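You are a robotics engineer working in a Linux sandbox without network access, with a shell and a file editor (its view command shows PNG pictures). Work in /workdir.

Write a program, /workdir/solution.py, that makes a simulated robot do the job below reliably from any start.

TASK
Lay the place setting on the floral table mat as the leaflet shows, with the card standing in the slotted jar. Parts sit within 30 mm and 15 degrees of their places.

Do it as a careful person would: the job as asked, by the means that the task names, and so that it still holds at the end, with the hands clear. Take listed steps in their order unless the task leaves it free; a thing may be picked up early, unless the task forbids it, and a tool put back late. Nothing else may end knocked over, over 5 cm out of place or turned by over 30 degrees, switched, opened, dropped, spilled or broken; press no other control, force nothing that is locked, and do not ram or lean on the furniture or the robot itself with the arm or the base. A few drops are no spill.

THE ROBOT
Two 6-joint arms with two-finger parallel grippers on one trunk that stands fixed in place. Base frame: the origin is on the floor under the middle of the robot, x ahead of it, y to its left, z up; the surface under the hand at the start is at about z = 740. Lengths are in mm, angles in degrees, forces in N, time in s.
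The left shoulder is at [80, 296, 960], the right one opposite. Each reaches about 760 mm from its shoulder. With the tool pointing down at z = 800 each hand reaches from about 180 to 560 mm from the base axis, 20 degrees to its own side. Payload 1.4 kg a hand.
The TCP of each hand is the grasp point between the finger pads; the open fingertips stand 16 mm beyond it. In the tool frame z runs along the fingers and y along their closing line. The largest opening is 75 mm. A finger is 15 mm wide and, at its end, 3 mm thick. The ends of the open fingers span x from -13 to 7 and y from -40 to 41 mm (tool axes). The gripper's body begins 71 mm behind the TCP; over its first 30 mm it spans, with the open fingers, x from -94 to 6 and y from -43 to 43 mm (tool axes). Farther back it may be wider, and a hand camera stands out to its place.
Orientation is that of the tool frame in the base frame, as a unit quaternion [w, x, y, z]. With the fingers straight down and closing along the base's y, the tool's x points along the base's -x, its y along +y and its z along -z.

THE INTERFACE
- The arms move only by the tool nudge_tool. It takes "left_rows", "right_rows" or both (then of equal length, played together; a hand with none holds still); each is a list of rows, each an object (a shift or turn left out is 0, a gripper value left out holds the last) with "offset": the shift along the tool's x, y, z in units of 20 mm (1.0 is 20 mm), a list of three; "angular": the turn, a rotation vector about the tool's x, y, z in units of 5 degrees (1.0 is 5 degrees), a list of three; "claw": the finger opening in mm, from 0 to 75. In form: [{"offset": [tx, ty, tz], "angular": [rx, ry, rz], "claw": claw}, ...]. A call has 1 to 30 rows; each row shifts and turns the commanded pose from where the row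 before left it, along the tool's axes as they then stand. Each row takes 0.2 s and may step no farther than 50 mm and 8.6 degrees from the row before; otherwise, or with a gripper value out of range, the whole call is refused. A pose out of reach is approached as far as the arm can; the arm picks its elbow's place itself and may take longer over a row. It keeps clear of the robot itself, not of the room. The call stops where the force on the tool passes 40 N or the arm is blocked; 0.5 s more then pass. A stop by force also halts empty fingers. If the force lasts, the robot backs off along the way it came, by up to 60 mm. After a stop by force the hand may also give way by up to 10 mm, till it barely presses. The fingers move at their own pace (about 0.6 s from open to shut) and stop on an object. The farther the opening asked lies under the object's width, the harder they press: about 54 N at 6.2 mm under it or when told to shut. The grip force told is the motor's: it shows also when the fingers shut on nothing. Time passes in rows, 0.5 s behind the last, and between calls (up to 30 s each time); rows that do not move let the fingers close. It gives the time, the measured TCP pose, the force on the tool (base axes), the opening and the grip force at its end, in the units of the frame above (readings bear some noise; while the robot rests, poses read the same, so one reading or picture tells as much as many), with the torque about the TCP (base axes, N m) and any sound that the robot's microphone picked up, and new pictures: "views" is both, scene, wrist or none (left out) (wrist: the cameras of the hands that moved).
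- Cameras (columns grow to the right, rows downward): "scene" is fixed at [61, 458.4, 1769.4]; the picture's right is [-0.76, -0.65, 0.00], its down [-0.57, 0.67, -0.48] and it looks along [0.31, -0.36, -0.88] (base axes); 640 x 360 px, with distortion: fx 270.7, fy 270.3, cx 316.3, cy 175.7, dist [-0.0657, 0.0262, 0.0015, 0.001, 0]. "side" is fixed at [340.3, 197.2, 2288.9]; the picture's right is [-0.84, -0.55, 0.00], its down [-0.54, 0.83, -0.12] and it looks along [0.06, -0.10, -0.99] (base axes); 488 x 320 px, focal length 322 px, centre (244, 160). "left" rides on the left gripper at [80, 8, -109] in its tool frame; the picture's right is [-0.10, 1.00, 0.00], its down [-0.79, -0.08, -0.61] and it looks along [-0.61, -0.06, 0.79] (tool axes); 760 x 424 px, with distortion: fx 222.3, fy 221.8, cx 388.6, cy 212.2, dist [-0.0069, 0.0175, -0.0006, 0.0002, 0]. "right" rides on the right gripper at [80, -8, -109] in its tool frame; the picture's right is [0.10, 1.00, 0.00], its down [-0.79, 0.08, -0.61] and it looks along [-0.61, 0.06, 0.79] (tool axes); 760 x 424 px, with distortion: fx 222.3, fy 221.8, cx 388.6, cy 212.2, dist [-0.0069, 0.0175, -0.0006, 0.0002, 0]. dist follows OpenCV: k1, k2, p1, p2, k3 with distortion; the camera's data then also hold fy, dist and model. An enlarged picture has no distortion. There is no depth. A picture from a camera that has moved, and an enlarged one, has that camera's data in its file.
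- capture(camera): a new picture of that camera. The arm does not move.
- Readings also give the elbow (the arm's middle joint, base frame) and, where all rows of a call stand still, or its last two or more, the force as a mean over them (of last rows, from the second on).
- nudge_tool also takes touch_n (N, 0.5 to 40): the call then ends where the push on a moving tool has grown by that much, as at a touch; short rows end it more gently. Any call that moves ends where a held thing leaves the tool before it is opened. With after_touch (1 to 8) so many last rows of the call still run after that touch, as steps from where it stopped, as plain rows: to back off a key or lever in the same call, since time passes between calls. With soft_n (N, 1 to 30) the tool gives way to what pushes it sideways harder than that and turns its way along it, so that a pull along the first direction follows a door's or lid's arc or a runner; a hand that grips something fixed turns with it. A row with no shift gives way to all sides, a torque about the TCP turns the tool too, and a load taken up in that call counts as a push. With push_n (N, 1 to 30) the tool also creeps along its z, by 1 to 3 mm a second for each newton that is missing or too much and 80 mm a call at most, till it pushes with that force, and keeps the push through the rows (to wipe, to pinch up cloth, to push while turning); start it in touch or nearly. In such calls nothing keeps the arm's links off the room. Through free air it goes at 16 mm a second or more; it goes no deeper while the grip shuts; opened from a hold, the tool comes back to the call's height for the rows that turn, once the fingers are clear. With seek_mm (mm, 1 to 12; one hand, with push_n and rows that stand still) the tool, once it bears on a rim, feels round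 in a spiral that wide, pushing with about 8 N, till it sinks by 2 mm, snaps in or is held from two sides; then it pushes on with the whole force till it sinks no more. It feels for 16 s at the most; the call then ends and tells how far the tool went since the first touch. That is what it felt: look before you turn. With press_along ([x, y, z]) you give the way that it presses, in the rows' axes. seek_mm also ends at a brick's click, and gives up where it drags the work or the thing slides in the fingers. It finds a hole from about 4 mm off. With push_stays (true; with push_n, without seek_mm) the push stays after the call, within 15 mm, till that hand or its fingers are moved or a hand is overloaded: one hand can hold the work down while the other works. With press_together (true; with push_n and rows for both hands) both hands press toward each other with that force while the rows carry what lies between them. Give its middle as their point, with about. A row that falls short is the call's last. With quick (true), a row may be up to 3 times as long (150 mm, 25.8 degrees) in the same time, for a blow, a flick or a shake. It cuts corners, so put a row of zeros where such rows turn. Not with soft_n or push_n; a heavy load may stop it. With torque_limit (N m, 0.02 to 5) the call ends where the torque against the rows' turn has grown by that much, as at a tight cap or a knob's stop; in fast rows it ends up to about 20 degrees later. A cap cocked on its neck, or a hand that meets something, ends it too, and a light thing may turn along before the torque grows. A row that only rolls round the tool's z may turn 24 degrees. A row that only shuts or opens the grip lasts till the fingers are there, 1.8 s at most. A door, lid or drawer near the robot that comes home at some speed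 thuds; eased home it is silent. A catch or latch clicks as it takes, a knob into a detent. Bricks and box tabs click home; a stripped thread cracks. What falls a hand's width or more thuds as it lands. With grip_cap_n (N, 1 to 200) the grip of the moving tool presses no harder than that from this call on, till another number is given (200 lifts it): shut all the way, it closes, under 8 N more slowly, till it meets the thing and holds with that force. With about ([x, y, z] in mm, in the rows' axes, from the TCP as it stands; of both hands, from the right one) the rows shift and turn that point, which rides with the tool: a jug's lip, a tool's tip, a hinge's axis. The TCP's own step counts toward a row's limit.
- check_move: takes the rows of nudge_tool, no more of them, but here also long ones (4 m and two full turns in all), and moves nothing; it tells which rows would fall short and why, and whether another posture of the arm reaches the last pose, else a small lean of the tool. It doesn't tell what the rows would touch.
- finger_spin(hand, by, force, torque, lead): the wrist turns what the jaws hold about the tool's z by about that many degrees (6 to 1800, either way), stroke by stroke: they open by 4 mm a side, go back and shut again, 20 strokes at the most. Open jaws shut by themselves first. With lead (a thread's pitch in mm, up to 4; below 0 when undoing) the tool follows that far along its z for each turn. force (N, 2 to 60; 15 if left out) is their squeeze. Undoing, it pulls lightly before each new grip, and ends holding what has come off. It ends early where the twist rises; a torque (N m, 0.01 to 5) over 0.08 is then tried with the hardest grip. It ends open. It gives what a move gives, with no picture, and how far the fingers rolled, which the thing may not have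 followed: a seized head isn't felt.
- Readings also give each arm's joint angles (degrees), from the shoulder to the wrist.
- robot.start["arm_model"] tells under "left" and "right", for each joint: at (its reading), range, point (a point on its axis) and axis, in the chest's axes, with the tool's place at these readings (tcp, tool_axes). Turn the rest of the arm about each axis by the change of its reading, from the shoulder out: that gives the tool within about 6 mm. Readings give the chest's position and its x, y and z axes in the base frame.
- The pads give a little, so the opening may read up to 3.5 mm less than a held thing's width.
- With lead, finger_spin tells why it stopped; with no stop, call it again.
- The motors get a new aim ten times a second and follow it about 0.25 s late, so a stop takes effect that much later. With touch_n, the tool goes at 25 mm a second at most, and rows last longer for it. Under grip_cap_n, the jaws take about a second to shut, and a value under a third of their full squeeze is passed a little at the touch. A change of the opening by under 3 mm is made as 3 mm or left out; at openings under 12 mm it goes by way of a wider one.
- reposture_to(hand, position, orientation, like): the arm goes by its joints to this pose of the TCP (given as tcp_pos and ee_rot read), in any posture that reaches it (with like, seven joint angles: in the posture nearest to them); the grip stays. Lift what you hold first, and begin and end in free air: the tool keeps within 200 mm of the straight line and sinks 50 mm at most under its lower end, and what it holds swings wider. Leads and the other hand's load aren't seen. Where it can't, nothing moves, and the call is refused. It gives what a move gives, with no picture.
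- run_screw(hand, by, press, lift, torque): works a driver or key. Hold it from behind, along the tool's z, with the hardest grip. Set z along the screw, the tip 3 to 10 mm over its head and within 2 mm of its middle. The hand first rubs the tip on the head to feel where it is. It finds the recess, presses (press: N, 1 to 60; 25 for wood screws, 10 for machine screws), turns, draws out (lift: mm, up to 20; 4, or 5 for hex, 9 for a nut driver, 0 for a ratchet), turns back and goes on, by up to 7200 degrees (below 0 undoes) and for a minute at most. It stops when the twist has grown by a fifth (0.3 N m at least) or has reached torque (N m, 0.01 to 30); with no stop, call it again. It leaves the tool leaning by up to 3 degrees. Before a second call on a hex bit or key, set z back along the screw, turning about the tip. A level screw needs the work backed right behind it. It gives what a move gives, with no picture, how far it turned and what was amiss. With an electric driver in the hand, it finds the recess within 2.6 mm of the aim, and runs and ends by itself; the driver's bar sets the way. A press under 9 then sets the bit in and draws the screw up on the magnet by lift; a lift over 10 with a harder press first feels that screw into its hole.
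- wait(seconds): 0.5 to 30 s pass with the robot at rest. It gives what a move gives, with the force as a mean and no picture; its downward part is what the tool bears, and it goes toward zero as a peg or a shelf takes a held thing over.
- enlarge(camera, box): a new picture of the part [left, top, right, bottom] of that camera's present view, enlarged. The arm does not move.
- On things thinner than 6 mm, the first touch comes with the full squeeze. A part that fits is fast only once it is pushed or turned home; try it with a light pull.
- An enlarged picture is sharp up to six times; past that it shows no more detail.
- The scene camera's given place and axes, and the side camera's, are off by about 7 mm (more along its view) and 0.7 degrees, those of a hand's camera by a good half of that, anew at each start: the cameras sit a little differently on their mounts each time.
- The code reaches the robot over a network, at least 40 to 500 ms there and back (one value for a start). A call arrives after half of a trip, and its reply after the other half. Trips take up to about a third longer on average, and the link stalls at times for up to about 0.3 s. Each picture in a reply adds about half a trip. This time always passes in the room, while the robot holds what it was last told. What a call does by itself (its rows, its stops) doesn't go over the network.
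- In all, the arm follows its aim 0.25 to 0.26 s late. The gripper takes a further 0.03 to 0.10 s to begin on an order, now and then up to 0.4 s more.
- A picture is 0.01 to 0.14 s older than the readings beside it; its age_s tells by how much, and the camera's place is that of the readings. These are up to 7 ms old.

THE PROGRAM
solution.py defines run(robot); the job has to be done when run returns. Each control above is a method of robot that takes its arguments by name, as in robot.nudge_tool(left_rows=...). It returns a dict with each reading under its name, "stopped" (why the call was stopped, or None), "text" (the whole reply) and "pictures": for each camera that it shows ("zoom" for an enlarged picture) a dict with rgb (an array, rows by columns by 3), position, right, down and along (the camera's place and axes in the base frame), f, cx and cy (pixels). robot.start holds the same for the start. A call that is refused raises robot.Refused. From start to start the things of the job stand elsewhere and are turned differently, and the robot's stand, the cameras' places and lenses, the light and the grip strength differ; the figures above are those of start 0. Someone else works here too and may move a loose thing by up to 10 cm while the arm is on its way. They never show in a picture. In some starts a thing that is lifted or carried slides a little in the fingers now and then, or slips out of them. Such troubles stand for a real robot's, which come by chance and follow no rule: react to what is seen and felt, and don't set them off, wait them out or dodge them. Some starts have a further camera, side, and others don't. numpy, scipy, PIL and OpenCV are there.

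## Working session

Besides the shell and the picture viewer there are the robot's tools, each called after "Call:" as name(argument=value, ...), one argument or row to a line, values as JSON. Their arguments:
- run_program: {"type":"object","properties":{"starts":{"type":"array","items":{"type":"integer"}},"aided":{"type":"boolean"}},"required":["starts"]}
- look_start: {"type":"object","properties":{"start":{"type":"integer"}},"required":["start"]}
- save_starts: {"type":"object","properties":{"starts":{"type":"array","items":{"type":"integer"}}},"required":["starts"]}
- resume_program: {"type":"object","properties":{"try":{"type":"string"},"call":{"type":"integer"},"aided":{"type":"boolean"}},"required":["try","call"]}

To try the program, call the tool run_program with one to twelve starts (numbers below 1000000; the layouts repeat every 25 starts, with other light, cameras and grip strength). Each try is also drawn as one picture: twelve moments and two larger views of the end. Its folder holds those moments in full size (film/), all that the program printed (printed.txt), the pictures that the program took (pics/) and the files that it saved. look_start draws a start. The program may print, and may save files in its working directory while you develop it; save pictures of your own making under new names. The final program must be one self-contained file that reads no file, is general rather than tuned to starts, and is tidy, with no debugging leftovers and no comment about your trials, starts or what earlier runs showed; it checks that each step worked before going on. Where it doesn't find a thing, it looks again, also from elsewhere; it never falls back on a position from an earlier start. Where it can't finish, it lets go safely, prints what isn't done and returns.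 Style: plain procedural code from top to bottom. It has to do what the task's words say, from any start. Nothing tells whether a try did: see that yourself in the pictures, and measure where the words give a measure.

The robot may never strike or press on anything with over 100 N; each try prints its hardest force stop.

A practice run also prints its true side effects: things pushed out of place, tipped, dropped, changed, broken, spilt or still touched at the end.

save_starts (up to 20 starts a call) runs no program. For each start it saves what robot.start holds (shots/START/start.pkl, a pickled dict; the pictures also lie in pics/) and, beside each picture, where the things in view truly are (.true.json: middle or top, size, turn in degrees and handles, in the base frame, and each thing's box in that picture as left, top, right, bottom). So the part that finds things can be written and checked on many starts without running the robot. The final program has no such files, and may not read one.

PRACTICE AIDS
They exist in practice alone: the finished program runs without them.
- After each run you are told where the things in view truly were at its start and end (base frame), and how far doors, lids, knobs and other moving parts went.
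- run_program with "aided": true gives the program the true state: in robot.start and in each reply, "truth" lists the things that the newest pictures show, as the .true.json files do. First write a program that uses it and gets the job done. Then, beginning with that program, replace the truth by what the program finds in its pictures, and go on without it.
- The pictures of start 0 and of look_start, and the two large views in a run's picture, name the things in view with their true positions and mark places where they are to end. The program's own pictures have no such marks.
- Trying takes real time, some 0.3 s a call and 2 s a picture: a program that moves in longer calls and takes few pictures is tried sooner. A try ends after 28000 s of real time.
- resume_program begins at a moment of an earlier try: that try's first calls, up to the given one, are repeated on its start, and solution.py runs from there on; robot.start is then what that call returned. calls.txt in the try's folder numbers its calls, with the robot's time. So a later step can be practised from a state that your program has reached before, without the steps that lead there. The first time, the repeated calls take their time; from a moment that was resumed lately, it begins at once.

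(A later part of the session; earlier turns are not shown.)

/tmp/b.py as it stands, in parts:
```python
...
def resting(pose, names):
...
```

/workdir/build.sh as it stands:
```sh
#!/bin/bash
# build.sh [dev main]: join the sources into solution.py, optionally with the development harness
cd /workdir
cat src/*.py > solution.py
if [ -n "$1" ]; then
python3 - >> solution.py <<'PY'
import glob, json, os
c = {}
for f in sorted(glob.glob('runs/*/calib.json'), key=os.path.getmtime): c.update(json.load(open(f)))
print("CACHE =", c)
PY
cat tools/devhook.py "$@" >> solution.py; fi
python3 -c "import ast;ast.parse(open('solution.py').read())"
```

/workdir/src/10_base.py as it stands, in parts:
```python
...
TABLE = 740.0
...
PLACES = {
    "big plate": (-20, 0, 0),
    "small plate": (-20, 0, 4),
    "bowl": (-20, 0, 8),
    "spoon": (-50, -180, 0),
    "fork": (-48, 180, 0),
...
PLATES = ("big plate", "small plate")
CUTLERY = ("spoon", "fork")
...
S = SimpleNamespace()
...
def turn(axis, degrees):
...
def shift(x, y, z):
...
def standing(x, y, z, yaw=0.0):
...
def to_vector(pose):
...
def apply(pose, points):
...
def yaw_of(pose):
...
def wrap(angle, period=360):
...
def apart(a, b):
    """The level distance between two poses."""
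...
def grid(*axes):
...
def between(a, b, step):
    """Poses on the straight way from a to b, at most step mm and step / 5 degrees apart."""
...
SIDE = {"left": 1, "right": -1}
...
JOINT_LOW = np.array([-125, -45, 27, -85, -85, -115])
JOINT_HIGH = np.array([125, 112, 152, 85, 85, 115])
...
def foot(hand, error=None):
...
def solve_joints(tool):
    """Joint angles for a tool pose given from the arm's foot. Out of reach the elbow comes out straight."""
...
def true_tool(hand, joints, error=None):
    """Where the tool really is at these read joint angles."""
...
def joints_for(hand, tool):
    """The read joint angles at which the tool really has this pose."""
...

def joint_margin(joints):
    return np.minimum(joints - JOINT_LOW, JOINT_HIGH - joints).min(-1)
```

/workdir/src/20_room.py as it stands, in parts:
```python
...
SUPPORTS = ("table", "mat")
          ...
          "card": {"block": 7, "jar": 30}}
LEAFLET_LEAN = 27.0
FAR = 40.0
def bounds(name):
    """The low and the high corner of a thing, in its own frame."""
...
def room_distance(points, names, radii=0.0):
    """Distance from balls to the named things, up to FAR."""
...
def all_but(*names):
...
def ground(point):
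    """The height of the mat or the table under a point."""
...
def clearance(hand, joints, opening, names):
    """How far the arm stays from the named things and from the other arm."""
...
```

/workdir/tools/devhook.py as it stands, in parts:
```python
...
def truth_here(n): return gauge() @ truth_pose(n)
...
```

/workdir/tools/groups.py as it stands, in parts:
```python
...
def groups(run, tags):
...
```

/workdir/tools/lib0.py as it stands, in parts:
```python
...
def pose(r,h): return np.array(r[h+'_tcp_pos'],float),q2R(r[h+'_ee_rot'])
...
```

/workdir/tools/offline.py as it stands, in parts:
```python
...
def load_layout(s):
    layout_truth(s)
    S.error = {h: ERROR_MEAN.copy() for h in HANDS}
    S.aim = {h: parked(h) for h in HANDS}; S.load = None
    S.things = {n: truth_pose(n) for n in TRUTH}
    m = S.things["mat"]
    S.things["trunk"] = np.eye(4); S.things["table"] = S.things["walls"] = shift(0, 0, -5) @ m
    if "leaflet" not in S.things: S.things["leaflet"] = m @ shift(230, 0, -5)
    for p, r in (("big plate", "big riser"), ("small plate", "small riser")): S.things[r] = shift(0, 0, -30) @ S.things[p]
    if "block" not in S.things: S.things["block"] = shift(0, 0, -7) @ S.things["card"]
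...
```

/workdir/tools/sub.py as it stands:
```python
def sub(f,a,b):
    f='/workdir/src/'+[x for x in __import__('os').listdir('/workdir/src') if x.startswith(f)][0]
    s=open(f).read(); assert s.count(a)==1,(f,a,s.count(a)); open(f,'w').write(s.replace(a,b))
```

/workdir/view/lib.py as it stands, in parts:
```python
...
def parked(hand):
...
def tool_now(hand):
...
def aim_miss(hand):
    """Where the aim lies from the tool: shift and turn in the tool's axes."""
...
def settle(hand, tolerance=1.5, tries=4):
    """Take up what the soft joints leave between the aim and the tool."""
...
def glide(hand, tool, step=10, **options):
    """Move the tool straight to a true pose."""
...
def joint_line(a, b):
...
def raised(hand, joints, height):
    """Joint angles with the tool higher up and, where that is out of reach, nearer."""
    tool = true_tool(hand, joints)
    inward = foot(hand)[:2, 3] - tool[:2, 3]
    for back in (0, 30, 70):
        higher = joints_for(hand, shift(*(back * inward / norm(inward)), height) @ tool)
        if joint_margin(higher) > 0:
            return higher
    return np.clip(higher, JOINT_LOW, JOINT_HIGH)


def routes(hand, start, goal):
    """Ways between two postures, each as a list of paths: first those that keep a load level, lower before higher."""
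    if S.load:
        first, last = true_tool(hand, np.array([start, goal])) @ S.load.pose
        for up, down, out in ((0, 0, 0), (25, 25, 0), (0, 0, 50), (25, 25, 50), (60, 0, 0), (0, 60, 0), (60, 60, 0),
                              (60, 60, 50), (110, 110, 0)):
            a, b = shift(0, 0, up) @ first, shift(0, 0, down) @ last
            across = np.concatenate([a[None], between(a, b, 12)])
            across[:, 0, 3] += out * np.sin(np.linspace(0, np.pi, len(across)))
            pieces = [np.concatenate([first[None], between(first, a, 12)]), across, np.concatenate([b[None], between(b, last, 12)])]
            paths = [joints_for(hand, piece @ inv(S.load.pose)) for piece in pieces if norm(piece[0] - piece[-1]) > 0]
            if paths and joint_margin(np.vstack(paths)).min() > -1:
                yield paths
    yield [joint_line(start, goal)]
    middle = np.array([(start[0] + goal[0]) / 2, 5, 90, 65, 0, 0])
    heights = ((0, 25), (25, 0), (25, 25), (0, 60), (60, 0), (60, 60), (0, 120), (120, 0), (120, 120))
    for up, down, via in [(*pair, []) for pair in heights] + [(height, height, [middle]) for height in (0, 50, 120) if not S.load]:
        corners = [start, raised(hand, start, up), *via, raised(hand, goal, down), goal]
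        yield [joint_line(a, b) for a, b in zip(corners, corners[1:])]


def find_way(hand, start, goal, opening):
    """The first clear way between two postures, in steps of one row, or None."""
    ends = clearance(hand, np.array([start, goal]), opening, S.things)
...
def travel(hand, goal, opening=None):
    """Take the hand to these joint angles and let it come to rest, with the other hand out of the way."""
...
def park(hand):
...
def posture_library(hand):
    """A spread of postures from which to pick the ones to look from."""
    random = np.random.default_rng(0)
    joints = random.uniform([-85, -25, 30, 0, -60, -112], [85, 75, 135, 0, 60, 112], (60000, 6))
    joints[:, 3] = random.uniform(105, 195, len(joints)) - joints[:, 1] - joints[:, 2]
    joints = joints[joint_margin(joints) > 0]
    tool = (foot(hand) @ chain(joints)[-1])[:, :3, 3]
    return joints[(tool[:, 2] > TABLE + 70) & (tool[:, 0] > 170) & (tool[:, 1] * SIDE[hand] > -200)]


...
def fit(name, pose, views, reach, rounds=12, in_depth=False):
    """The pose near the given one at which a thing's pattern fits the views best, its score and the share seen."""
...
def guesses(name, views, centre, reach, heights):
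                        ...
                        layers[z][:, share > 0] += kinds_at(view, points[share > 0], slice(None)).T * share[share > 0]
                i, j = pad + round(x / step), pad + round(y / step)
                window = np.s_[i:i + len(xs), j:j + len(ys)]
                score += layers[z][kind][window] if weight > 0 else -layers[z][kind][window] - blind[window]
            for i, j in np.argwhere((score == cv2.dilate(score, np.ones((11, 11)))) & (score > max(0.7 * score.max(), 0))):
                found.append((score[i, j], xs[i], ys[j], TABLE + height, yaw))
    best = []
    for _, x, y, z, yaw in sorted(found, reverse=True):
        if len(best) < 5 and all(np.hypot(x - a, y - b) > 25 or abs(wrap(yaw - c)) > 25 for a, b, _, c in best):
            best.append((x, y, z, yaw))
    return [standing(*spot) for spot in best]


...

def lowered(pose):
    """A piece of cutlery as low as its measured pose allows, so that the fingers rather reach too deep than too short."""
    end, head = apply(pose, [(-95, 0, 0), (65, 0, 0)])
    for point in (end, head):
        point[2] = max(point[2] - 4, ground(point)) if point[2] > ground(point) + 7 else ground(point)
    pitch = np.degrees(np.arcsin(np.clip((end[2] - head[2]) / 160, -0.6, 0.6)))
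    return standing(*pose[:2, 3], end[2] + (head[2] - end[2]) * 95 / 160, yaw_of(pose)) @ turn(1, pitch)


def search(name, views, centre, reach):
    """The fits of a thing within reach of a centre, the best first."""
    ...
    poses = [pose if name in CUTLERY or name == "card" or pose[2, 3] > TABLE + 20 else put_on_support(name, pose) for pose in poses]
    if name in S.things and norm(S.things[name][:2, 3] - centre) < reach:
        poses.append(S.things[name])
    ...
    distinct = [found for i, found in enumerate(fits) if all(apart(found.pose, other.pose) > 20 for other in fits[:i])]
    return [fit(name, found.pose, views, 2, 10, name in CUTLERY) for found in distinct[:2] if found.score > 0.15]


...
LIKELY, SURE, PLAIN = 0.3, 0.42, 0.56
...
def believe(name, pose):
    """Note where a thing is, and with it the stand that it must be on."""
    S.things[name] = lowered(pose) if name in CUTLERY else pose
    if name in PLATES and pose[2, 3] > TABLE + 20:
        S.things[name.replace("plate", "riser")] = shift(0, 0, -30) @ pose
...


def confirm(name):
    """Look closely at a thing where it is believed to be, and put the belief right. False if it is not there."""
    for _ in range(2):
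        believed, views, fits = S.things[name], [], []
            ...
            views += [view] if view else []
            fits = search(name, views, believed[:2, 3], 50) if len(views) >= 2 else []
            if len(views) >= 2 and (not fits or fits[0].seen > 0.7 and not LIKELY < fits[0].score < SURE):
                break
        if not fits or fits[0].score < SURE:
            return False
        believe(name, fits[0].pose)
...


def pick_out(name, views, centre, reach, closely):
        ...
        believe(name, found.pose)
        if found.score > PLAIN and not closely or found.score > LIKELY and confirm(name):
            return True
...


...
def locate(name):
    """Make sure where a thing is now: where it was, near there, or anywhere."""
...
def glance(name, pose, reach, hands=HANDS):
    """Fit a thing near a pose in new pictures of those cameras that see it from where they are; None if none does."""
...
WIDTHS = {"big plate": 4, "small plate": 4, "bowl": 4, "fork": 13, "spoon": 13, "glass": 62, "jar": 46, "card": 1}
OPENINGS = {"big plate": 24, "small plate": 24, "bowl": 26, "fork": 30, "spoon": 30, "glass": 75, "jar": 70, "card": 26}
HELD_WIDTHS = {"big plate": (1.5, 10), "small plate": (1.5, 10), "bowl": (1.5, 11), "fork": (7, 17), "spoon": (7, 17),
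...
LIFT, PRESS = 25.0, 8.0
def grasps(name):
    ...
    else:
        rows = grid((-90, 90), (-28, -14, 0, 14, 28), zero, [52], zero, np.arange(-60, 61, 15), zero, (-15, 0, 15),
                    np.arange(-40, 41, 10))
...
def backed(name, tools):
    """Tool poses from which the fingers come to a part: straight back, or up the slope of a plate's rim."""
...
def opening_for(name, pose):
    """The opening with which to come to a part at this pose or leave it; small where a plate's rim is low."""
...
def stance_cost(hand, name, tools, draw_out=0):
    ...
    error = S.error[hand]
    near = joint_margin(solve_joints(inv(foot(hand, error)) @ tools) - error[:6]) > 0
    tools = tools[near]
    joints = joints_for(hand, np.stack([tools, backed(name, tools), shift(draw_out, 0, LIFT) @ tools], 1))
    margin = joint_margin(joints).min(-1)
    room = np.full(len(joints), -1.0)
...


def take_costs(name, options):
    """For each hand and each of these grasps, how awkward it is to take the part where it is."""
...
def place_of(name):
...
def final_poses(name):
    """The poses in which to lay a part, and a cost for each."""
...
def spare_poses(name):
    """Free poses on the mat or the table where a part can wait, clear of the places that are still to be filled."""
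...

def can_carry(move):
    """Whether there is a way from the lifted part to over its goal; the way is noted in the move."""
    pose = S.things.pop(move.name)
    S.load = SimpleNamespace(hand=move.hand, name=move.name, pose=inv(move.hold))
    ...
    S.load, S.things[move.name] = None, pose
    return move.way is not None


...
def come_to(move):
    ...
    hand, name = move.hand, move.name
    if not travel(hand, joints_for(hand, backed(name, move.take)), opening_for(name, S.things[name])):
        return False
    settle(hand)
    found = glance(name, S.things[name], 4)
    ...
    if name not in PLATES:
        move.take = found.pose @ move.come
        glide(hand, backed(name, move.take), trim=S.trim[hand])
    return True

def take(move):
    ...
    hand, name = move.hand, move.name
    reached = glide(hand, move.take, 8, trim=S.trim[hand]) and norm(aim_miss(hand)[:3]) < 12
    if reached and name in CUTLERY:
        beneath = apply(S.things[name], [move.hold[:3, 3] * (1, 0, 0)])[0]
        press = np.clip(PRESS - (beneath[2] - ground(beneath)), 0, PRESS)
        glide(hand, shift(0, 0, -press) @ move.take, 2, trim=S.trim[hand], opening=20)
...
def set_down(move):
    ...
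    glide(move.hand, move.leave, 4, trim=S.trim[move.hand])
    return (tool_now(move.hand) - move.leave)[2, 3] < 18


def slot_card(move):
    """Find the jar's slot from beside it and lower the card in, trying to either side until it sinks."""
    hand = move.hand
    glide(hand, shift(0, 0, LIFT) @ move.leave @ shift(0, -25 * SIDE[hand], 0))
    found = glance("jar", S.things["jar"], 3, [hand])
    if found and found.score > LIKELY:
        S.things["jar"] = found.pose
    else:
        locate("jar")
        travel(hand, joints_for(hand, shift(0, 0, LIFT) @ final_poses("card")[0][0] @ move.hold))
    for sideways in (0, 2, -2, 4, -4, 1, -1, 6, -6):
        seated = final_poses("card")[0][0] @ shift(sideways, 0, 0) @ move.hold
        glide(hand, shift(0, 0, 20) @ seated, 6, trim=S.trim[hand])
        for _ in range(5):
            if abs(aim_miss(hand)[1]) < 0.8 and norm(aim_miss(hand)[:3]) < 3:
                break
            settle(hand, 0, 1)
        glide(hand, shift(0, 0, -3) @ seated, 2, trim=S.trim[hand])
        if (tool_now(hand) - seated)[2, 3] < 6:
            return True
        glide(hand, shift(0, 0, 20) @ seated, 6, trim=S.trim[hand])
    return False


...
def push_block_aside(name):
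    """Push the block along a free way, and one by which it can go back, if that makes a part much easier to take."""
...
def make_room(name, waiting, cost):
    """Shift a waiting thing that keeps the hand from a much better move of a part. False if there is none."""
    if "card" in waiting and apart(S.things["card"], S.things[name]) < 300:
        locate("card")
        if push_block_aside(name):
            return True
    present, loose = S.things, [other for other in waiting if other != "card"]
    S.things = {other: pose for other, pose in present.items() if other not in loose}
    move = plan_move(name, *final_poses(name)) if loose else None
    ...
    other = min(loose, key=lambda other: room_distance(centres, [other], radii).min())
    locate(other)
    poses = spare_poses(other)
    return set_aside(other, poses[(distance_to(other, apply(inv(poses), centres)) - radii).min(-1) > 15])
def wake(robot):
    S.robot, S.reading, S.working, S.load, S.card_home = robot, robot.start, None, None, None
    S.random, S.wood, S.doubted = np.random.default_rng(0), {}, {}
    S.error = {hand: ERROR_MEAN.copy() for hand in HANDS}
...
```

```bash
cd /workdir; cat > /tmp/e.py <<'EOF'
exec(open('/workdir/tools/sub.py').read())
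sub('10','''def joint_margin(joints):
    return np.minimum(joints - JOINT_LOW, JOINT_HIGH - joints).min(-1)
''','''def joint_margin(hand, joints):
    low = JOINT_LOW + (0, 0, 1.4 * abs(S.error[hand][3]), 0, 0, 0)
    return np.minimum(joints - low, JOINT_HIGH - joints).min(-1)
''')
sub('30','joint_margin(higher)','joint_margin(hand, higher)')
sub('30','joint_margin(np.vstack(paths))','joint_margin(hand, np.vstack(paths))')
sub('40','joint_margin(joints)','joint_margin(hand, joints)')
sub('40','[-85, -25, 30, 0, -60, -112]','[-85, -25, 44, 0, -60, -112]')
sub('60','joint_margin(solve_joints(inv(foot(hand, error)) @ tools) - error[:6]) > 0','joint_margin(hand, solve_joints(inv(foot(hand, error)) @ tools) - error[:6]) > 0')
sub('60','joint_margin(joints).min(-1)','joint_margin(hand, joints).min(-1)')

sub('20','''LEAFLET_LEAN = 27.0''','''STACKS = ((*PLATES, "bowl", "big riser", "small riser"), ("jar", "card", "block"))
LEAFLET_LEAN = 27.0''')
sub('50','''def lowered(pose):
    """A piece of cutlery as low as its measured pose allows, so that the fingers rather reach too deep than too short."""
    end, head = apply(pose, [(-95, 0, 0), (65, 0, 0)])
    for point in (end, head):
        point[2] = max(point[2] - 4, ground(point)) if point[2] > ground(point) + 7 else ground(point)
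    pitch = np.degrees(np.arcsin(np.clip((end[2] - head[2]) / 160, -0.6, 0.6)))
    return standing(*pose[:2, 3], end[2] + (head[2] - end[2]) * 95 / 160, yaw_of(pose)) @ turn(1, pitch)
''','''def resting(pose):
    """The pose that a piece of cutlery takes there, on the two highest supports before and behind its middle."""
    along = np.arange(-94.0, 85, 6)
    level = standing(*pose[:2, 3], TABLE, yaw_of(pose))
    columns = apply(level, grid(along, (-3, 3), np.arange(30))).reshape(len(along), -1, 3)
    supports = [name for name in ("mat", "rest", "block", *PLATES) if name in S.things]
    tops = np.where(room_distance(columns, supports) < 0.5, columns[..., 2], TABLE).max(1) - TABLE
    back, front = along < 0, along > 0
    slopes = (tops[front] - tops[back, None]) / (along[front] - along[back, None])
    heights = tops[back, None] - slopes * along[back, None]
    return level @ shift(0, 0, heights.max()) @ turn(1, -np.degrees(np.arctan(slopes.flat[heights.argmax()])))


def refit(name, pose, views):
    """A fine fit. Cutlery gets the height at which it must rest, unless it clearly lies higher."""
    found = free = fit(name, pose, views, 2, 10, name in CUTLERY)
    if name in CUTLERY:
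        for reach in (4, 2):
            found = fit(name, resting(found.pose), views, reach, 6)
        found.pose = resting(found.pose)
    return free if (free.pose - found.pose)[2, 3] > 22 and free.score > found.score else found


def occupied(name, pose):
    """Whether another known thing is where the middle of this one would be."""
    stack = next((stack for stack in STACKS if name in stack), ())
    others = all_but(name, "walls", "unseen", *SUPPORTS, *CUTLERY, *stack)
    column = apply(pose, grid([0], [0], np.arange(1, bounds(name)[1][2], 3)))
    return name not in (*CUTLERY, "mat", "leaflet") and room_distance(column, others).min() < 0
''')
sub('50','''    if name in S.things and norm(S.things[name][:2, 3] - centre) < reach:''','''    poses = [pose for pose in poses if not occupied(name, pose)][:5]
    if name in S.things and norm(S.things[name][:2, 3] - centre) < reach:''')
sub('50','''if len(best) < 5 and all(''','''if len(best) < 12 and all(''')
sub('50','''    return [fit(name, found.pose, views, 2, 10, name in CUTLERY) for found in distinct[:2] if found.score > 0.15]''',
'''    return [refit(name, found.pose, views) for found in distinct[:3] if found.score > 0.15]''')
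sub('55','''    S.things[name] = lowered(pose) if name in CUTLERY else pose
''','''    S.things[name] = pose
''')
sub('55','''def confirm(name):
    """Look closely at a thing where it is believed to be, and put the belief right. False if it is not there."""
''','''def mistaken(name, found, views):
    """Whether what was found as the fork is rather the spoon, or the other way round."""
    return name in CUTLERY and fit(CUTLERY[name == "spoon"], found.pose, views, 2, 10).score > found.score + 0.03


def confirm(name, known=True):
    """Look closely at a thing where it is believed to be, and put the belief right. False if it is not there.
    A poorer fit will do for a known thing that shows just where it is expected."""
''')
sub('55','''            fits = search(name, views, believed[:2, 3], 50) if len(views) >= 2 else []
''','''            fits = search(name, views, believed[:2, 3], 50) if len(views) >= 2 else []
            fits = [found for found in fits if not mistaken(name, found, views)]
''')
sub('55','''        if not fits or fits[0].score < SURE:
            return False''','''        if not fits or fits[0].score < (LIKELY if known and apart(fits[0].pose, believed) < 8 else SURE):
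            return False''')
sub('55','''found.score > LIKELY and confirm(name):''','''found.score > LIKELY and confirm(name, False):''')
sub('70','''np.clip(PRESS - (beneath[2] - ground(beneath)), 0, PRESS)''','''np.clip(PRESS - (beneath[2] - ground(beneath)), 3, PRESS)''')
EOF
python3 /tmp/e.py; ./build.sh; mkdir -p old_calib; for f in runs/*/calib.json; do mv $f old_calib/$(echo $f | cut -d/ -f2).json; done; cat tools/main_grip.py tools/plan_all.py tools/groups.py; python3 tools/summ2.py
```

```text
def truth_locate(name):
    peek(name)
    if name in TRUTH: believe(name, shift(*S.random.normal(0, 1.2, 2), 0) @ truth_here(name))
@guarded
def run(robot):
    global locate, glance, PRESS
    dev_start(robot); things_from_truth(); watch()
    locate, glance = truth_locate, lambda *a: None
    try: lay("big plate")
    except Unfinished as e: log(e)
    name = "spoon"; home = S.things[name].copy()
    o = grasps(name)
    for trial in range(12):
        PRESS = (7, 3, 11)[trial % 3]
        truth_locate(name)
        takes = S.things[name] @ o.come
        lean = np.degrees(np.arcsin(np.abs(o.hold[:, 2, 1]))); straight = np.isclose(o.come, o.hold).all((-1, -2))
        cost = stance_cost("left", name, takes) + o.cost + 100 * (lean < 20) + 30 * ~straight + S.random.uniform(0, 10, len(takes))
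        i = cost.argmin()
        if not np.isfinite(cost[i]): log("no grasp"); break
        m = SimpleNamespace(name=name, hand="left", take=takes[i], come=o.come[i], hold=o.hold[i])
        ok = come_to(m) and take(m)
        log("TRIAL", trial, "press", PRESS, "lean", lean[i].round(), "tilt", np.degrees(np.arcsin(o.hold[i, 0, 2])).round(), "straight", straight[i], ok, opening_now("left"))
        if ok:
            glide("left", shift(0, 0, 25) @ m.take, 7); peek(name, note="lifted")
            log("   in hand", to_vector(inv(tool_now("left") @ S.load.pose) @ truth_here(name)) if name in TRUTH else None)
            glide("left", shift(0, 0, 25) @ home @ m.hold); settle("left", 3); glide("left", home @ m.hold, 4, trim=S.trim["left"]); let_go("left")
        park("left")
exec(open('/workdir/tools/offline.py').read())
starts = [int(a) for a in sys.argv[2:]] or range(25)
only = sys.argv[1].split(',')
for s in starts:
    load_layout(s)
    for name in ("big plate", "small plate", "bowl", "spoon", "fork", "glass", "jar", "card"):
        if only == ['all'] or name in only:
            for k in range(4):
                t = time.time()
                m = plan_move(name, *final_poses(name), steps=max(3 - k, 1) if name in ("fork", "spoon", "jar", "glass") else 1)
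                print(s, describe(m) if m else name + " NONE", f"{time.time()-t:.1f}s", flush=True)
                if not m or m.last: break
                S.things[name] = m.goal
        S.things[name] = place_of(name)
"""Groups of stored views that were taken together."""
exec(open('/workdir/tools/offline.py').read())
def groups(run, tags):
    V, D = load_views(run)
    S.wood, S.gauge = D['wood'], D['gauge']
    out = []
    for v in V:
        if v.tag not in tags: out.append(None); continue
        g = out[-1] if out else None
        if g and g[0].tag == v.tag and (v.tag == 'sweep' or np.allclose(g[0].things[v.tag], v.things[v.tag])) and v.call - g[-1].call < 8 and (len(g) < 2 or v.tag == 'sweep'): g.append(v)
        else: out.append([v])
    for g in out:
        if g and len(g) > 1:
            S.things = dict(g[0].things); TRUTH.clear(); TRUTH.update(g[-1].truth)
            yield g
            for v in g: vars(v).pop('maps', None)
['floral table mat', 'place setting leaflet', 'blue-rimmed plate', 'small lattice plate', 'blue floral bowl', 'green glass', 'slotted jar', 'green-edged card', 'cutlery rest', 'bamboo fork', 'bamboo spoon']
0 True 366,-50 | - | 298,396 | 328,-393 | 601,-420 | 587,-566 | 513,240,-85 | 580,249,-88 | 533,417,-82 | 506,416,-172,z764,t0 | 702,287,-30,z746,t0 []
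1 True 416,-50 | - | 329,330 | 289,-454 | 541,-349 | 708,-473 | 581,233,-110 | 687,182,-111 | 600,418,-88 | 784,195,-57,z746,t0 | 568,407,-8,z764,t2 []
2 True 366,0 | 698,16,-87 | 266,363 | 310,-322 | 588,-337 | 498,-540 | 485,354,-58 | 571,299,-97 | 549,498,-90 | 522,501,180,z764,t0 | 642,466,-175,z746,t0 []
3 True 416,-50 | - | 305,315 | 278,-356 | 653,-407 | 411,-550 | 538,280,-103 | 645,265,-55 | 530,443,-95 | 504,448,175,z764,t0 | 637,475,147,z746,t0 []
4 True 366,-100 | 726,-93,-88 | 283,332 | 258,-454 | 493,-456 | 366,-649 | 675,191,176 | 539,226,-96 | 570,388,-90 | 543,390,180,z764,t0 | 691,404,-70,z749,t2 []
5 True 366,-50 | 721,-89,-89 | 328,353 | 257,-419 | 513,-355 | 692,-477 | 527,229,-111 | 607,208,-75 | 545,396,-90 | 518,399,180,z764,t0 | 655,314,170,z746,t0 []
6 True 366,50 | - | 298,384 | 298,-300 | 497,-302 | 349,-480 | 535,337,-109 | 658,340,-85 | 616,515,-74 | 589,510,-164,z764,t0 | 660,565,-173,z754,t4 []
7 True 366,0 | - | 292,428 | 241,-366 | 512,-352 | 640,-409 | 481,295,115 | 604,254,-110 | 549,456,-104 | 570,475,-176,z764,t2 | 687,341,-6,z746,t0 []
8 True 366,0 | 684,-19,-85 | 273,429 | 297,-358 | 586,-365 | 601,-563 | 527,277,-86 | 638,271,-116 | 556,506,-103 | 530,515,167,z764,t0 | 640,504,-26,z746,t0 []
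9 True 366,-50 | - | 307,369 | 247,-366 | 520,-401 | 418,-568 | 525,226,-104 | 600,261,-86 | 532,430,-89 | 648,393,177,z746,t0 | 559,434,-179,z764,t0 []
10 True 366,0 | - | 298,426 | 302,-419 | 537,-352 | 552,-497 | 682,323,-124 | 554,316,-123 | - | 456,215,-100,z751,t0 | 601,576,-57,z760,t15 []
11 True 366,0 | - | 260,349 | 317,-333 | 587,-384 | 538,-524 | 441,301,-100 | 611,290,-115 | 493,509,-103 | 467,517,167,z764,t0 | 557,512,3,z757,t6 []
12 True 366,0 | - | 252,439 | 249,-335 | 537,-330 | 610,-539 | 474,306,-62 | 605,303,-112 | 504,482,-103 | 509,216,-89,z751,t0 | 589,505,-34,z749,t3 []
13 True 366,-100 | 725,-100,-90 | 275,314 | 239,-468 | 529,-383 | 601,-571 | 538,187,-64 | 606,200,-90 | 551,345,-90 | 660,316,1,z746,t0 | 524,337,-17,z764,t3 []
14 True 366,50 | - | 318,407 | 289,-357 | 505,-322 | 624,-468 | 536,336,-82 | 621,344,-113 | 558,513,-92 | 676,529,6,z746,t0 | 532,549,-179,z764,t2 []
15 True 366,50 | - | 290,446 | 241,-302 | 569,-300 | 434,-395 | 514,353,-56 | 612,361,-82 | 566,518,-92 | 636,523,101,z750,t2 | 511,256,90,z751,t0 []
16 True 366,-50 | 698,-50,-81 | 286,332 | 289,-397 | 527,-450 | 465,-600 | 619,511,-129 | 614,244,-88 | 516,378,-92 | 482,346,-15,z764,t2 | 700,288,-171,z746,t0 []
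17 True 366,0 | 721,-68,-92 | 277,394 | 254,-368 | 494,-313 | 493,-451 | 540,316,-176 | 710,232,-103 | 539,450,-91 | 512,453,179,z764,t0 | 566,453,179,z764,t0 []
18 True 366,-100 | 675,-91,-86 | 325,352 | 271,-479 | 535,-430 | 474,-619 | 741,327,118 | 571,217,-94 | 561,378,-93 | 534,382,177,z764,t0 | 588,380,177,z764,t0 []
19 True 366,0 | - | 281,351 | 243,-392 | 516,-313 | 460,-505 | 523,286,-69 | 657,286,-93 | 571,461,-109 | 517,492,-18,z746,t0 | 672,408,-93,z749,t3 []
20 True 366,50 | - | 277,475 | 244,-301 | 626,-252 | 512,-455 | 517,359,-64 | 641,363,-107 | 539,537,-77 | 452,215,117,z751,t0 | 586,592,-5,z751,t10 []
21 True 366,50 | - | 327,490 | 275,-320 | 543,-291 | 550,-490 | 588,121,169 | 630,339,-94 | 556,501,-84 | 695,501,-66,z749,t2 | 333,266,81,z751,t0 []
22 True 416,-50 | - | 301,375 | 291,-425 | 576,-366 | 636,-517 | 578,230,-74 | 675,308,-122 | 542,371,-94 | 782,326,-61,z746,t0 | 569,373,176,z764,t0 []
23 True 416,-100 | 722,-101,-87 | 302,308 | 318,-443 | 593,-451 | 729,-523 | 500,271,-100 | 725,185,-99 | 633,358,-82 | 706,396,97,z750,t2 | 458,85,-116,z751,t0 []
24 True 416,-50 | - | 301,342 | 325,-451 | 553,-415 | 621,-581 | 486,225,-86 | 695,220,-69 | - | 512,119,-93,z751,t0 | 715,383,-85,z749,t2 []
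```

```bash
cd /workdir; cat > /tmp/c.py <<'EOF'
exec(open('/workdir/tools/groups.py').read())
part=int(sys.argv[1]); E=[]
for run in sorted(glob.glob('runs/02[02]_start*'))[part::2]:
    if not os.path.exists(run+'/views.pkl'): continue
    for g in groups(run, CUTLERY):
        n=g[0].tag
        if n not in TRUTH or TRUTH[n]['tilt']>100: continue
        T=truth_here(n); believed=S.things[n]
        fits=search(n,g,believed[:2,3],50); k=len(fits)
        fits=[f for f in fits if not mistaken(n,f,g)]
        if not fits: print(run[5:],g[0].call,n,'none',k,apart(believed,T).round()); continue
        f=fits[0]; d=(inv(T)@f.pose)[:3,3]; e=np.r_[d,wrap(yaw_of(f.pose)-yaw_of(T))]
        if f.score>LIKELY: E.append(e)
        if norm(e[:2])>6 or abs(e[2])>4 or f.score<SURE: print(run[5:],g[0].call,n,round(f.score,2),e,apart(believed,T).round(),[round(float(x.score),2) for x in fits])
print(len(E),np.percentile(np.abs(E),[50,90,100],axis=0))
EOF
(timeout 560 python3 /tmp/c.py 0 > /tmp/c0.txt 2>&1 &  timeout 560 python3 /tmp/c.py 1 > /tmp/c1.txt 2>&1; wait); cat /tmp/c0.txt /tmp/c1.txt
```

```text
022_start41 36 fork 0.43 [ -0.4 -11.4  -2.1  -0.4] 2.0 [0.43, 0.24, 0.18]
66 [[ 1.3  0.9  0.5  0.3]
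 [ 3.   2.5  1.8  0.7]
 [ 5.1 11.4  3.1  1. ]]
022_start70 74 fork 0.33 [-275.5 -246.5    5.6   61.1] 396.0 [0.33, 0.3]
022_start70 183 fork none 0 400.0
022_start70 213 fork 0.39 [313.7 223.    0.5 153.5] 371.0 [0.39, 0.28]
022_start70 234 fork 0.37 [141.6 -90.4   0.5 155.2] 135.0 [0.37, 0.28]
022_start70 314 spoon none 0 361.0
022_start70 318 spoon none 0 361.0
022_start70 396 fork none 0 130.0
022_start70 405 fork none 0 130.0
022_start70 416 fork 0.49 [ 1.7 -1.  11.3  0.3] 7.0 [0.49, 0.42]
022_start72 75 spoon 0.74 [-8.9  9.6  0.5  0.7] 7.0 [0.74, 0.32, 0.25]
022_start72 153 spoon 0.35 [ 2.3 14.3  0.5  0. ] 13.0 [0.35, 0.15]
022_start72 212 fork 0.42 [8.1 3.6 0.5 0.5] 3.0 [0.42, 0.33, 0.27]
022_start72 243 fork 0.39 [6.5 3.9 0.5 0.6] 4.0 [0.39, 0.33, 0.26]
022_start72 340 fork 0.39 [7.6 4.1 0.5 0.5] 4.0 [0.39, 0.25]
022_start72 363 spoon 0.83 [ 3.6 -5.1  0.5  0.1] 6.0 [0.83, 0.35]
022_start72 610 fork 0.81 [10.2 -3.1  0.5  0.7] 10.0 [0.81, 0.42, 0.36]
022_start72 633 fork 0.7 [10.9 -4.7  0.5  0.4] 13.0 [0.7, 0.36, 0.32]
67 [[  1.5   1.2   0.5   0.4]
 [  7.8   4.5   1.8   0.8]
 [313.7 246.5  11.3 155.2]]
```

```bash
cd /workdir; grep -h "^take.*card" runs/02*/log.txt | awk '{print $4,$6}' | sort | uniq -c; cat > /tmp/e.py <<'EOF'
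exec(open('/workdir/tools/sub.py').read())
sub('50','''    stack = next((stack for stack in STACKS if name in stack), ())
''','''    if name in CUTLERY:
        other = S.things.get(CUTLERY[name == "spoon"])
        return other is not None and (np.abs(apply(inv(other) @ pose, grid((-50, 50), [0], [0]))[:, :2]) < (130, 6)).all()
    stack = next((stack for stack in STACKS if name in stack), ())
''')
sub('50','''name not in (*CUTLERY, "mat", "leaflet") and room''','''name not in ("mat", "leaflet") and room''')

sub('30','''        yield [joint_line(a, b) for a, b in zip(corners, corners[1:])]
''','''        yield [joint_line(a, b) for a, b in zip(corners, corners[1:])]
    for first, last, via in detours(hand, start, goal) if not S.load else ():
        corners = [start, first, via, last, goal]
        yield [joint_line(a, b) for a, b in zip(corners, corners[1:])]
''')
sub('30','''def routes(hand, start, goal):''','''def detours(hand, start, goal):
    """Postures to pass: the tool drawn back from each end to where it has the most room, and a high one between."""
    ends = []
    for joints in (start, goal):
        tool = true_tool(hand, joints)
        moves = grid((-60, -30, 0), (-40, 0, 40), (0, 30, 60))
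        drawn = joints_for(hand, shift(*moves.T) @ tool @ shift(0, 0, np.array([[0], [-50]]))).reshape(-1, 6)
        drawn = np.vstack([joints, drawn[joint_margin(hand, drawn) > 0]])
        room = clearance(hand, np.linspace(joints, drawn, 5)[1:], 40, S.things)
        ends.append(drawn[np.argmax(room.sum(0) - norm(drawn - joints, axis=1) / 10)])
    vias = np.vstack([np.mean(ends, axis=0), parked(hand), S.library[hand][::40]])
    vias = vias[clearance(hand, vias, 40, S.things) > 30]
    return [(*ends, via) for via in sorted(vias, key=lambda via: norm(ends - via, axis=1).sum())[:40]]


def routes(hand, start, goal):''')

sub('60','''"jar": 70, "card": 26}''','''"jar": 70, "card": 38}''')
sub('60','''zero, [52], zero''','''zero, [47], zero''')
sub('60','''def can_carry(move):
    """Whether there is a way from the lifted part to over its goal; the way is noted in the move."""
''','''def can_carry(move):
    """Whether there is a way to the part, and on from the lifted part to over its goal; that is noted in the move."""
''')
sub('60','''    return move.way is not None
''','''    before = joints_for(move.hand, backed(move.name, move.take))
    return move.way is not None and find_way(move.hand, parked(move.hand), before, OPENINGS[move.name]) is not None
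''')
sub('70','''    if not travel(hand, joints_for(hand, backed(name, move.take)), opening_for(name, S.things[name])):
        return False
''','''    before, opening = joints_for(hand, backed(name, move.take)), opening_for(name, S.things[name])
    if not travel(hand, before, opening):
        park(hand)
        if not travel(hand, before, opening):
            return False
''')
sub('70','''        move.take = found.pose @ move.come
''','''        move.take = shift(*(found.pose @ move.come - move.take)[:3, 3]) @ move.take
''')
sub('70','''    reached = glide(hand, move.take, 8, trim=S.trim[hand]) and norm(aim_miss(hand)[:3]) < 12
''','''    reached = glide(hand, move.take, 8, trim=S.trim[hand]) and (name != "card" or settle(hand, 3, 2))
    reached = reached and norm(aim_miss(hand)[:3]) < 12
    if name == "card":
        move.hold = shift(0, 0, (tool_now(hand) - move.take)[2, 3]) @ move.hold
''')
sub('70','''def slot_card(move):
    """Find the jar's slot from beside it and lower the card in, trying to either side until it sinks."""
    hand = move.hand
    glide(hand, shift(0, 0, LIFT) @ move.leave @ shift(0, -25 * SIDE[hand], 0))
    found = glance("jar", S.things["jar"], 3, [hand])
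    if found and found.score > LIKELY:
        S.things["jar"] = found.pose
    else:
        locate("jar")
        travel(hand, joints_for(hand, shift(0, 0, LIFT) @ final_poses("card")[0][0] @ move.hold))
    for sideways in (0, 2, -2, 4, -4, 1, -1, 6, -6):
        seated = final_poses("card")[0][0] @ shift(sideways, 0, 0) @ move.hold
        glide(hand, shift(0, 0, 20) @ seated, 6, trim=S.trim[hand])
        for _ in range(5):
            if abs(aim_miss(hand)[1]) < 0.8 and norm(aim_miss(hand)[:3]) < 3:
                break
            settle(hand, 0, 1)
        glide(hand, shift(0, 0, -3) @ seated, 2, trim=S.trim[hand])
        if (tool_now(hand) - seated)[2, 3] < 6:
            return True
        glide(hand, shift(0, 0, 20) @ seated, 6, trim=S.trim[hand])
    return False
''','''def lower_card(move, sideways):
    """Lower the card over the slot, so far to one side. Returns how high it stays above its seat."""
    hand = move.hand
    seated = final_poses("card")[0][0] @ shift(sideways, 0, 0) @ move.hold
    glide(hand, shift(0, 0, 22) @ seated, 6, trim=S.trim[hand])
    for _ in range(5):
        if abs(aim_miss(hand)[1]) < 0.8 and norm(aim_miss(hand)[:3]) < 3:
            break
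        settle(hand, 0, 1)
    glide(hand, shift(0, 0, -3) @ seated, 2, trim=S.trim[hand])
    return (tool_now(hand) - seated)[2, 3]


def slot_card(move):
    """Find the jar's slot from beside it and lower the card in, trying to either side until it sinks."""
    hand, heights = move.hand, {}
    glide(hand, shift(0, 0, LIFT) @ move.leave @ shift(0, -25 * SIDE[hand], 0))
    found = glance("jar", S.things["jar"], 3, [hand])
    if found and found.score > LIKELY:
        S.things["jar"] = found.pose
    else:
        locate("jar")
        travel(hand, joints_for(hand, shift(0, 0, LIFT) @ final_poses("card")[0][0] @ move.hold))
    for sideways in (0, 2, -2, 4, -4, 1, -1, 3, -3, 6, -6, 8, -8):
        heights[sideways] = lower_card(move, sideways)
        if heights[sideways] < max(6, np.median(list(heights.values())) - 7):
            return True
        glide(hand, shift(0, 0, 25) @ true_tool(hand, S.aim[hand]), 6, trim=S.trim[hand])
        lowest = min(heights, key=heights.get)
        if heights[lowest] < np.median(list(heights.values())) - 7:
            if lower_card(move, lowest) < heights[lowest] + 3:
                return True
            glide(hand, shift(0, 0, 25) @ true_tool(hand, S.aim[hand]), 6, trim=S.trim[hand])
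    return False
''')
sub('70','''[2, 3] < 18
''','''[2, 3] < (7 if move.name in ("glass", "jar") else 18)
''')
sub('80','''    if "card" in waiting and apart(S.things["card"], S.things[name]) < 300:
        locate("card")
        if push_block_aside(name):
            return True
    present, loose = S.things, [other for other in waiting if other != "card"]
''','''    if "card" in waiting and apart(S.things["card"], S.things[name]) < 300 and S.shifted.count((name, "card")) < 2:
        locate("card")
        if push_block_aside(name):
            S.shifted.append((name, "card"))
            return True
    present, loose = S.things, [other for other in waiting if other != "card" and (name, other) not in S.shifted]
''')
sub('80','''    locate(other)
    poses = spare_poses(other)''','''    S.shifted.append((name, other))
    locate(other)
    poses = spare_poses(other)''')
sub('85','''    S.random, S.wood, S.doubted = np.random.default_rng(0), {}, {}''','''    S.random, S.wood, S.doubted, S.shifted = np.random.default_rng(0), {}, {}, []''')
EOF
python3 /tmp/e.py; ./build.sh; grep -n "library" tools/offline.py; sed -i 's/    S.aim = {h: parked(h) for h in HANDS}; S.load = None/    S.aim = {h: parked(h) for h in HANDS}; S.load = None; S.library = {h: posture_library(h) for h in HANDS}; S.shifted = []/' tools/offline.py; (python3 tools/plan_all.py card,fork 1 6 17 19 > /tmp/p0.txt 2>&1 & python3 tools/plan_all.py card,fork 22 23 24 0 > /tmp/p1.txt 2>&1; wait); cat /tmp/p0.txt /tmp/p1.txt
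```

```text
      2 False 26.2
     44 True 0.0
      3 True 0.3
      2 True 0.4
      4 True 0.5
      3 True 0.6
1 fork NONE 0.1s
1 card        l c  64 last q[-7 71 45 34 30 89]->[-16  56  60  55  29  72] mis33 at[ 0.  0. 47.] 0.7s
6 fork        l c  33 last q[22 61 60 41 12 96]->[-26  25 131  23 -20 -24] mis0 at[-13.  -4.  20.] 2.7s
6 card        l c  51 last q[  8  70  41  49   1 -87]->[ -5  42  85  54   0 -95] mis20 at[ 0.  0. 47.] 0.8s
17 fork        l c  17 last q[  7  54  80  42 -21  99]->[-19  47 100  54   7 -18] mis0 at[-6.  0. 17.] 3.8s
17 card        l c  68 last q[  0  70  51  20   8 -80]->[ -11   44   82   55    0 -101] mis40 at[ 0.  0. 47.] 0.6s
19 fork        l c  43 last q[ 32  55  81  28  18 -43]->[ -9  28 130  18  24 -10] mis0 at[-10.   6.  19.] 20.4s
19 card        l c  51 last q[  3  71  41  49   2 -84]->[ -11   44   82   55    0 -101] mis20 at[ 0.  0. 47.] 1.2s
22 fork        l c 145 via [396. 300.  60.] q[ -7  84  28  25 -22  12]->[-27  46 103  53 -43 -86] mis30 at[-71.  -6.  20.] 64.6s
22 fork        l c   2 last q[  5  37 112  32   0 -55]->[-26  40 104  36   1 -26] mis0 at[-10.   0.  16.] 19.6s
22 card        l c  69 last q[  8  72  42  39  12 -68]->[ -16   59   53   68    0 -106] mis33 at[ 0.  0. 47.] 0.7s
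23 fork        l c  55 via [ 396.  250. -120.] q[  4  82  30  27 -16  10]->[-23  44 103  45 -44 -81] mis0 at[ 2.  4. 19.] 16.3s
23 fork        l c   7 last q[-19  33 123  23 -10 101]->[-31  53  82  54   6 -30] mis0 at[-8.  0. 17.] 8.4s
23 card NONE 8.3s
24 fork        l c   4 last q[-22  58  69  44  -3 -19]->[-29  33 116  22  -5 -29] mis0 at[-12.   0.  18.] 14.8s
24 card        l c  50 last q[ 2 72 49 15 46 36]->[-7 54 73 41 60 76] mis15 at[ 0.  0. 47.] 0.6s
0 fork        l c  15 last q[10 53 76 51  0 92]->[-30  33 117  31   1 -30] mis0 at[-10.   0.  16.] 4.0s
0 card        l c  15 last q[  4  71  41  69  15 -88]->[ -12   45   84   48   15 -103] mis0 at[ 0.  0. 47.] 1.3s
```

```bash
cd /workdir; cat > /tmp/d.py <<'EOF'
exec(open('/workdir/tools/offline.py').read())
def opts(zs, skews, twists):
    rows = grid((-90, 90), (-28, -14, 0, 14, 28), [0], zs, [0], np.arange(-75, 76, 15), [0], twists, skews)
    azimuth, x, y, z, lean, tilt, flip, twist, skew = rows.T
    point = turn(2, azimuth) @ shift(x, y, z)
    fingers = turn(0, lean) @ turn(1, 180 + tilt) @ turn(2, flip)
    return rows, SimpleNamespace(come=point @ turn(2, twist) @ turn(0, skew) @ fingers, hold=point @ fingers, cost=np.zeros(len(rows)))
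for s in (1,6,17,19,22,23,24):
  for e3 in (0,-6,6):
    load_layout(s); S.error['left'][3]=e3
    for n in PLACES:
        if n!='card': S.things[n]=place_of(n)
    out=[]
    for z,op in ((47,38),(52,38),(52,26)):
        OPENINGS['card']=op
        rows,o=opts([z],np.arange(-60,61,5),(-30,-15,0,15,30))
        c=take_costs('card',o)[0]
        mis=np.array([norm(to_vector(inv(h)@k)[3:]) if np.isfinite(x) else 999 for h,k,x in zip(o.hold,o.come,c)])
        i=np.argmin(mis+np.where(np.isfinite(c),c,0)/10)
        out.append(f"z{z} op{op}: mis{mis[i]:.0f} c{c[i]:.0f} x{rows[i,1]:.0f} tilt{rows[i,5]:.0f} tw{rows[i,7]:.0f} sk{rows[i,8]:.0f}")
    print(s,e3,' | '.join(out))
EOF
python3 /tmp/d.py
```

```text
1 0 z47 op38: mis21 c0 x28 tilt-60 tw-15 sk-15 | z52 op38: mis21 c0 x28 tilt-60 tw-15 sk-15 | z52 op26: mis21 c0 x28 tilt-60 tw-15 sk-15
1 -6 z47 op38: mis29 c13 x14 tilt-60 tw-15 sk-25 | z52 op38: mis29 c13 x14 tilt-60 tw-15 sk-25 | z52 op26: mis29 c13 x14 tilt-60 tw-15 sk-25
1 6 z47 op38: mis18 c11 x28 tilt-60 tw-15 sk-10 | z52 op38: mis18 c13 x28 tilt-60 tw-15 sk-10 | z52 op26: mis18 c13 x28 tilt-60 tw-15 sk-10
6 0 z47 op38: mis20 c2 x-28 tilt-15 tw0 sk20 | z52 op38: mis18 c20 x28 tilt-60 tw15 sk10 | z52 op26: mis18 c20 x28 tilt-60 tw15 sk10
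6 -6 z47 op38: mis29 c0 x0 tilt-45 tw15 sk25 | z52 op38: mis29 c0 x14 tilt-45 tw15 sk25 | z52 op26: mis29 c0 x14 tilt-45 tw15 sk25
6 6 z47 op38: mis18 c5 x28 tilt-45 tw15 sk10 | z52 op38: mis18 c6 x28 tilt-45 tw15 sk10 | z52 op26: mis18 c6 x28 tilt-45 tw15 sk10
17 0 z47 op38: mis29 c10 x0 tilt-45 tw-15 sk-25 | z52 op38: mis29 c7 x0 tilt-45 tw-15 sk-25 | z52 op26: mis29 c7 x0 tilt-45 tw-15 sk-25
17 -6 z47 op38: mis38 c13 x-14 tilt-45 tw-15 sk-35 | z52 op38: mis38 c12 x-14 tilt-45 tw-15 sk-35 | z52 op26: mis38 c12 x-14 tilt-45 tw-15 sk-35
17 6 z47 op38: mis29 c8 x0 tilt-45 tw-15 sk-25 | z52 op38: mis29 c4 x0 tilt-45 tw-15 sk-25 | z52 op26: mis29 c4 x0 tilt-45 tw-15 sk-25
19 0 z47 op38: mis20 c0 x-28 tilt-15 tw0 sk-20 | z52 op38: mis20 c0 x0 tilt-15 tw0 sk-20 | z52 op26: mis20 c0 x0 tilt-15 tw0 sk-20
19 -6 z47 op38: mis25 c29 x28 tilt-45 tw-15 sk-20 | z52 op38: mis29 c0 x28 tilt-45 tw15 sk25 | z52 op26: mis29 c0 x28 tilt-45 tw15 sk25
19 6 z47 op38: mis18 c13 x28 tilt-45 tw15 sk10 | z52 op38: mis20 c0 x-28 tilt-15 tw0 sk20 | z52 op26: mis20 c0 x-28 tilt-15 tw0 sk20
22 0 z47 op38: mis0 c0 x-28 tilt-60 tw0 sk0 | z52 op38: mis0 c0 x-28 tilt-60 tw0 sk0 | z52 op26: mis0 c0 x-28 tilt-60 tw0 sk0
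22 -6 z47 op38: mis10 c2 x-28 tilt-60 tw0 sk-10 | z52 op38: mis10 c2 x-28 tilt-60 tw0 sk-10 | z52 op26: mis10 c2 x-28 tilt-60 tw0 sk-10
22 6 z47 op38: mis0 c0 x-28 tilt-60 tw0 sk0 | z52 op38: mis0 c0 x-28 tilt-60 tw0 sk0 | z52 op26: mis0 c0 x-28 tilt-60 tw0 sk0
23 0 z47 op38: mis36 c21 x0 tilt-60 tw30 sk20 | z52 op38: mis36 c16 x0 tilt-60 tw30 sk20 | z52 op26: mis36 c16 x0 tilt-60 tw30 sk20
23 -6 z47 op38: mis50 c7 x14 tilt-45 tw30 sk40 | z52 op38: mis46 c24 x28 tilt-60 tw30 sk35 | z52 op26: mis46 c24 x28 tilt-60 tw30 sk35
23 6 z47 op38: mis33 c12 x28 tilt-45 tw15 sk30 | z52 op38: mis33 c13 x28 tilt-45 tw15 sk30 | z52 op26: mis33 c13 x28 tilt-45 tw15 sk30
24 0 z47 op38: mis10 c4 x-28 tilt-60 tw0 sk10 | z52 op38: mis10 c5 x-28 tilt-60 tw0 sk10 | z52 op26: mis10 c5 x-28 tilt-60 tw0 sk10
24 -6 z47 op38: mis18 c1 x-28 tilt-60 tw15 sk10 | z52 op38: mis18 c1 x-28 tilt-60 tw15 sk10 | z52 op26: mis18 c1 x-28 tilt-60 tw15 sk10
24 6 z47 op38: mis10 c0 x-28 tilt-60 tw0 sk10 | z52 op38: mis10 c0 x-28 tilt-60 tw0 sk10 | z52 op26: mis10 c0 x-28 tilt-60 tw0 sk10
```

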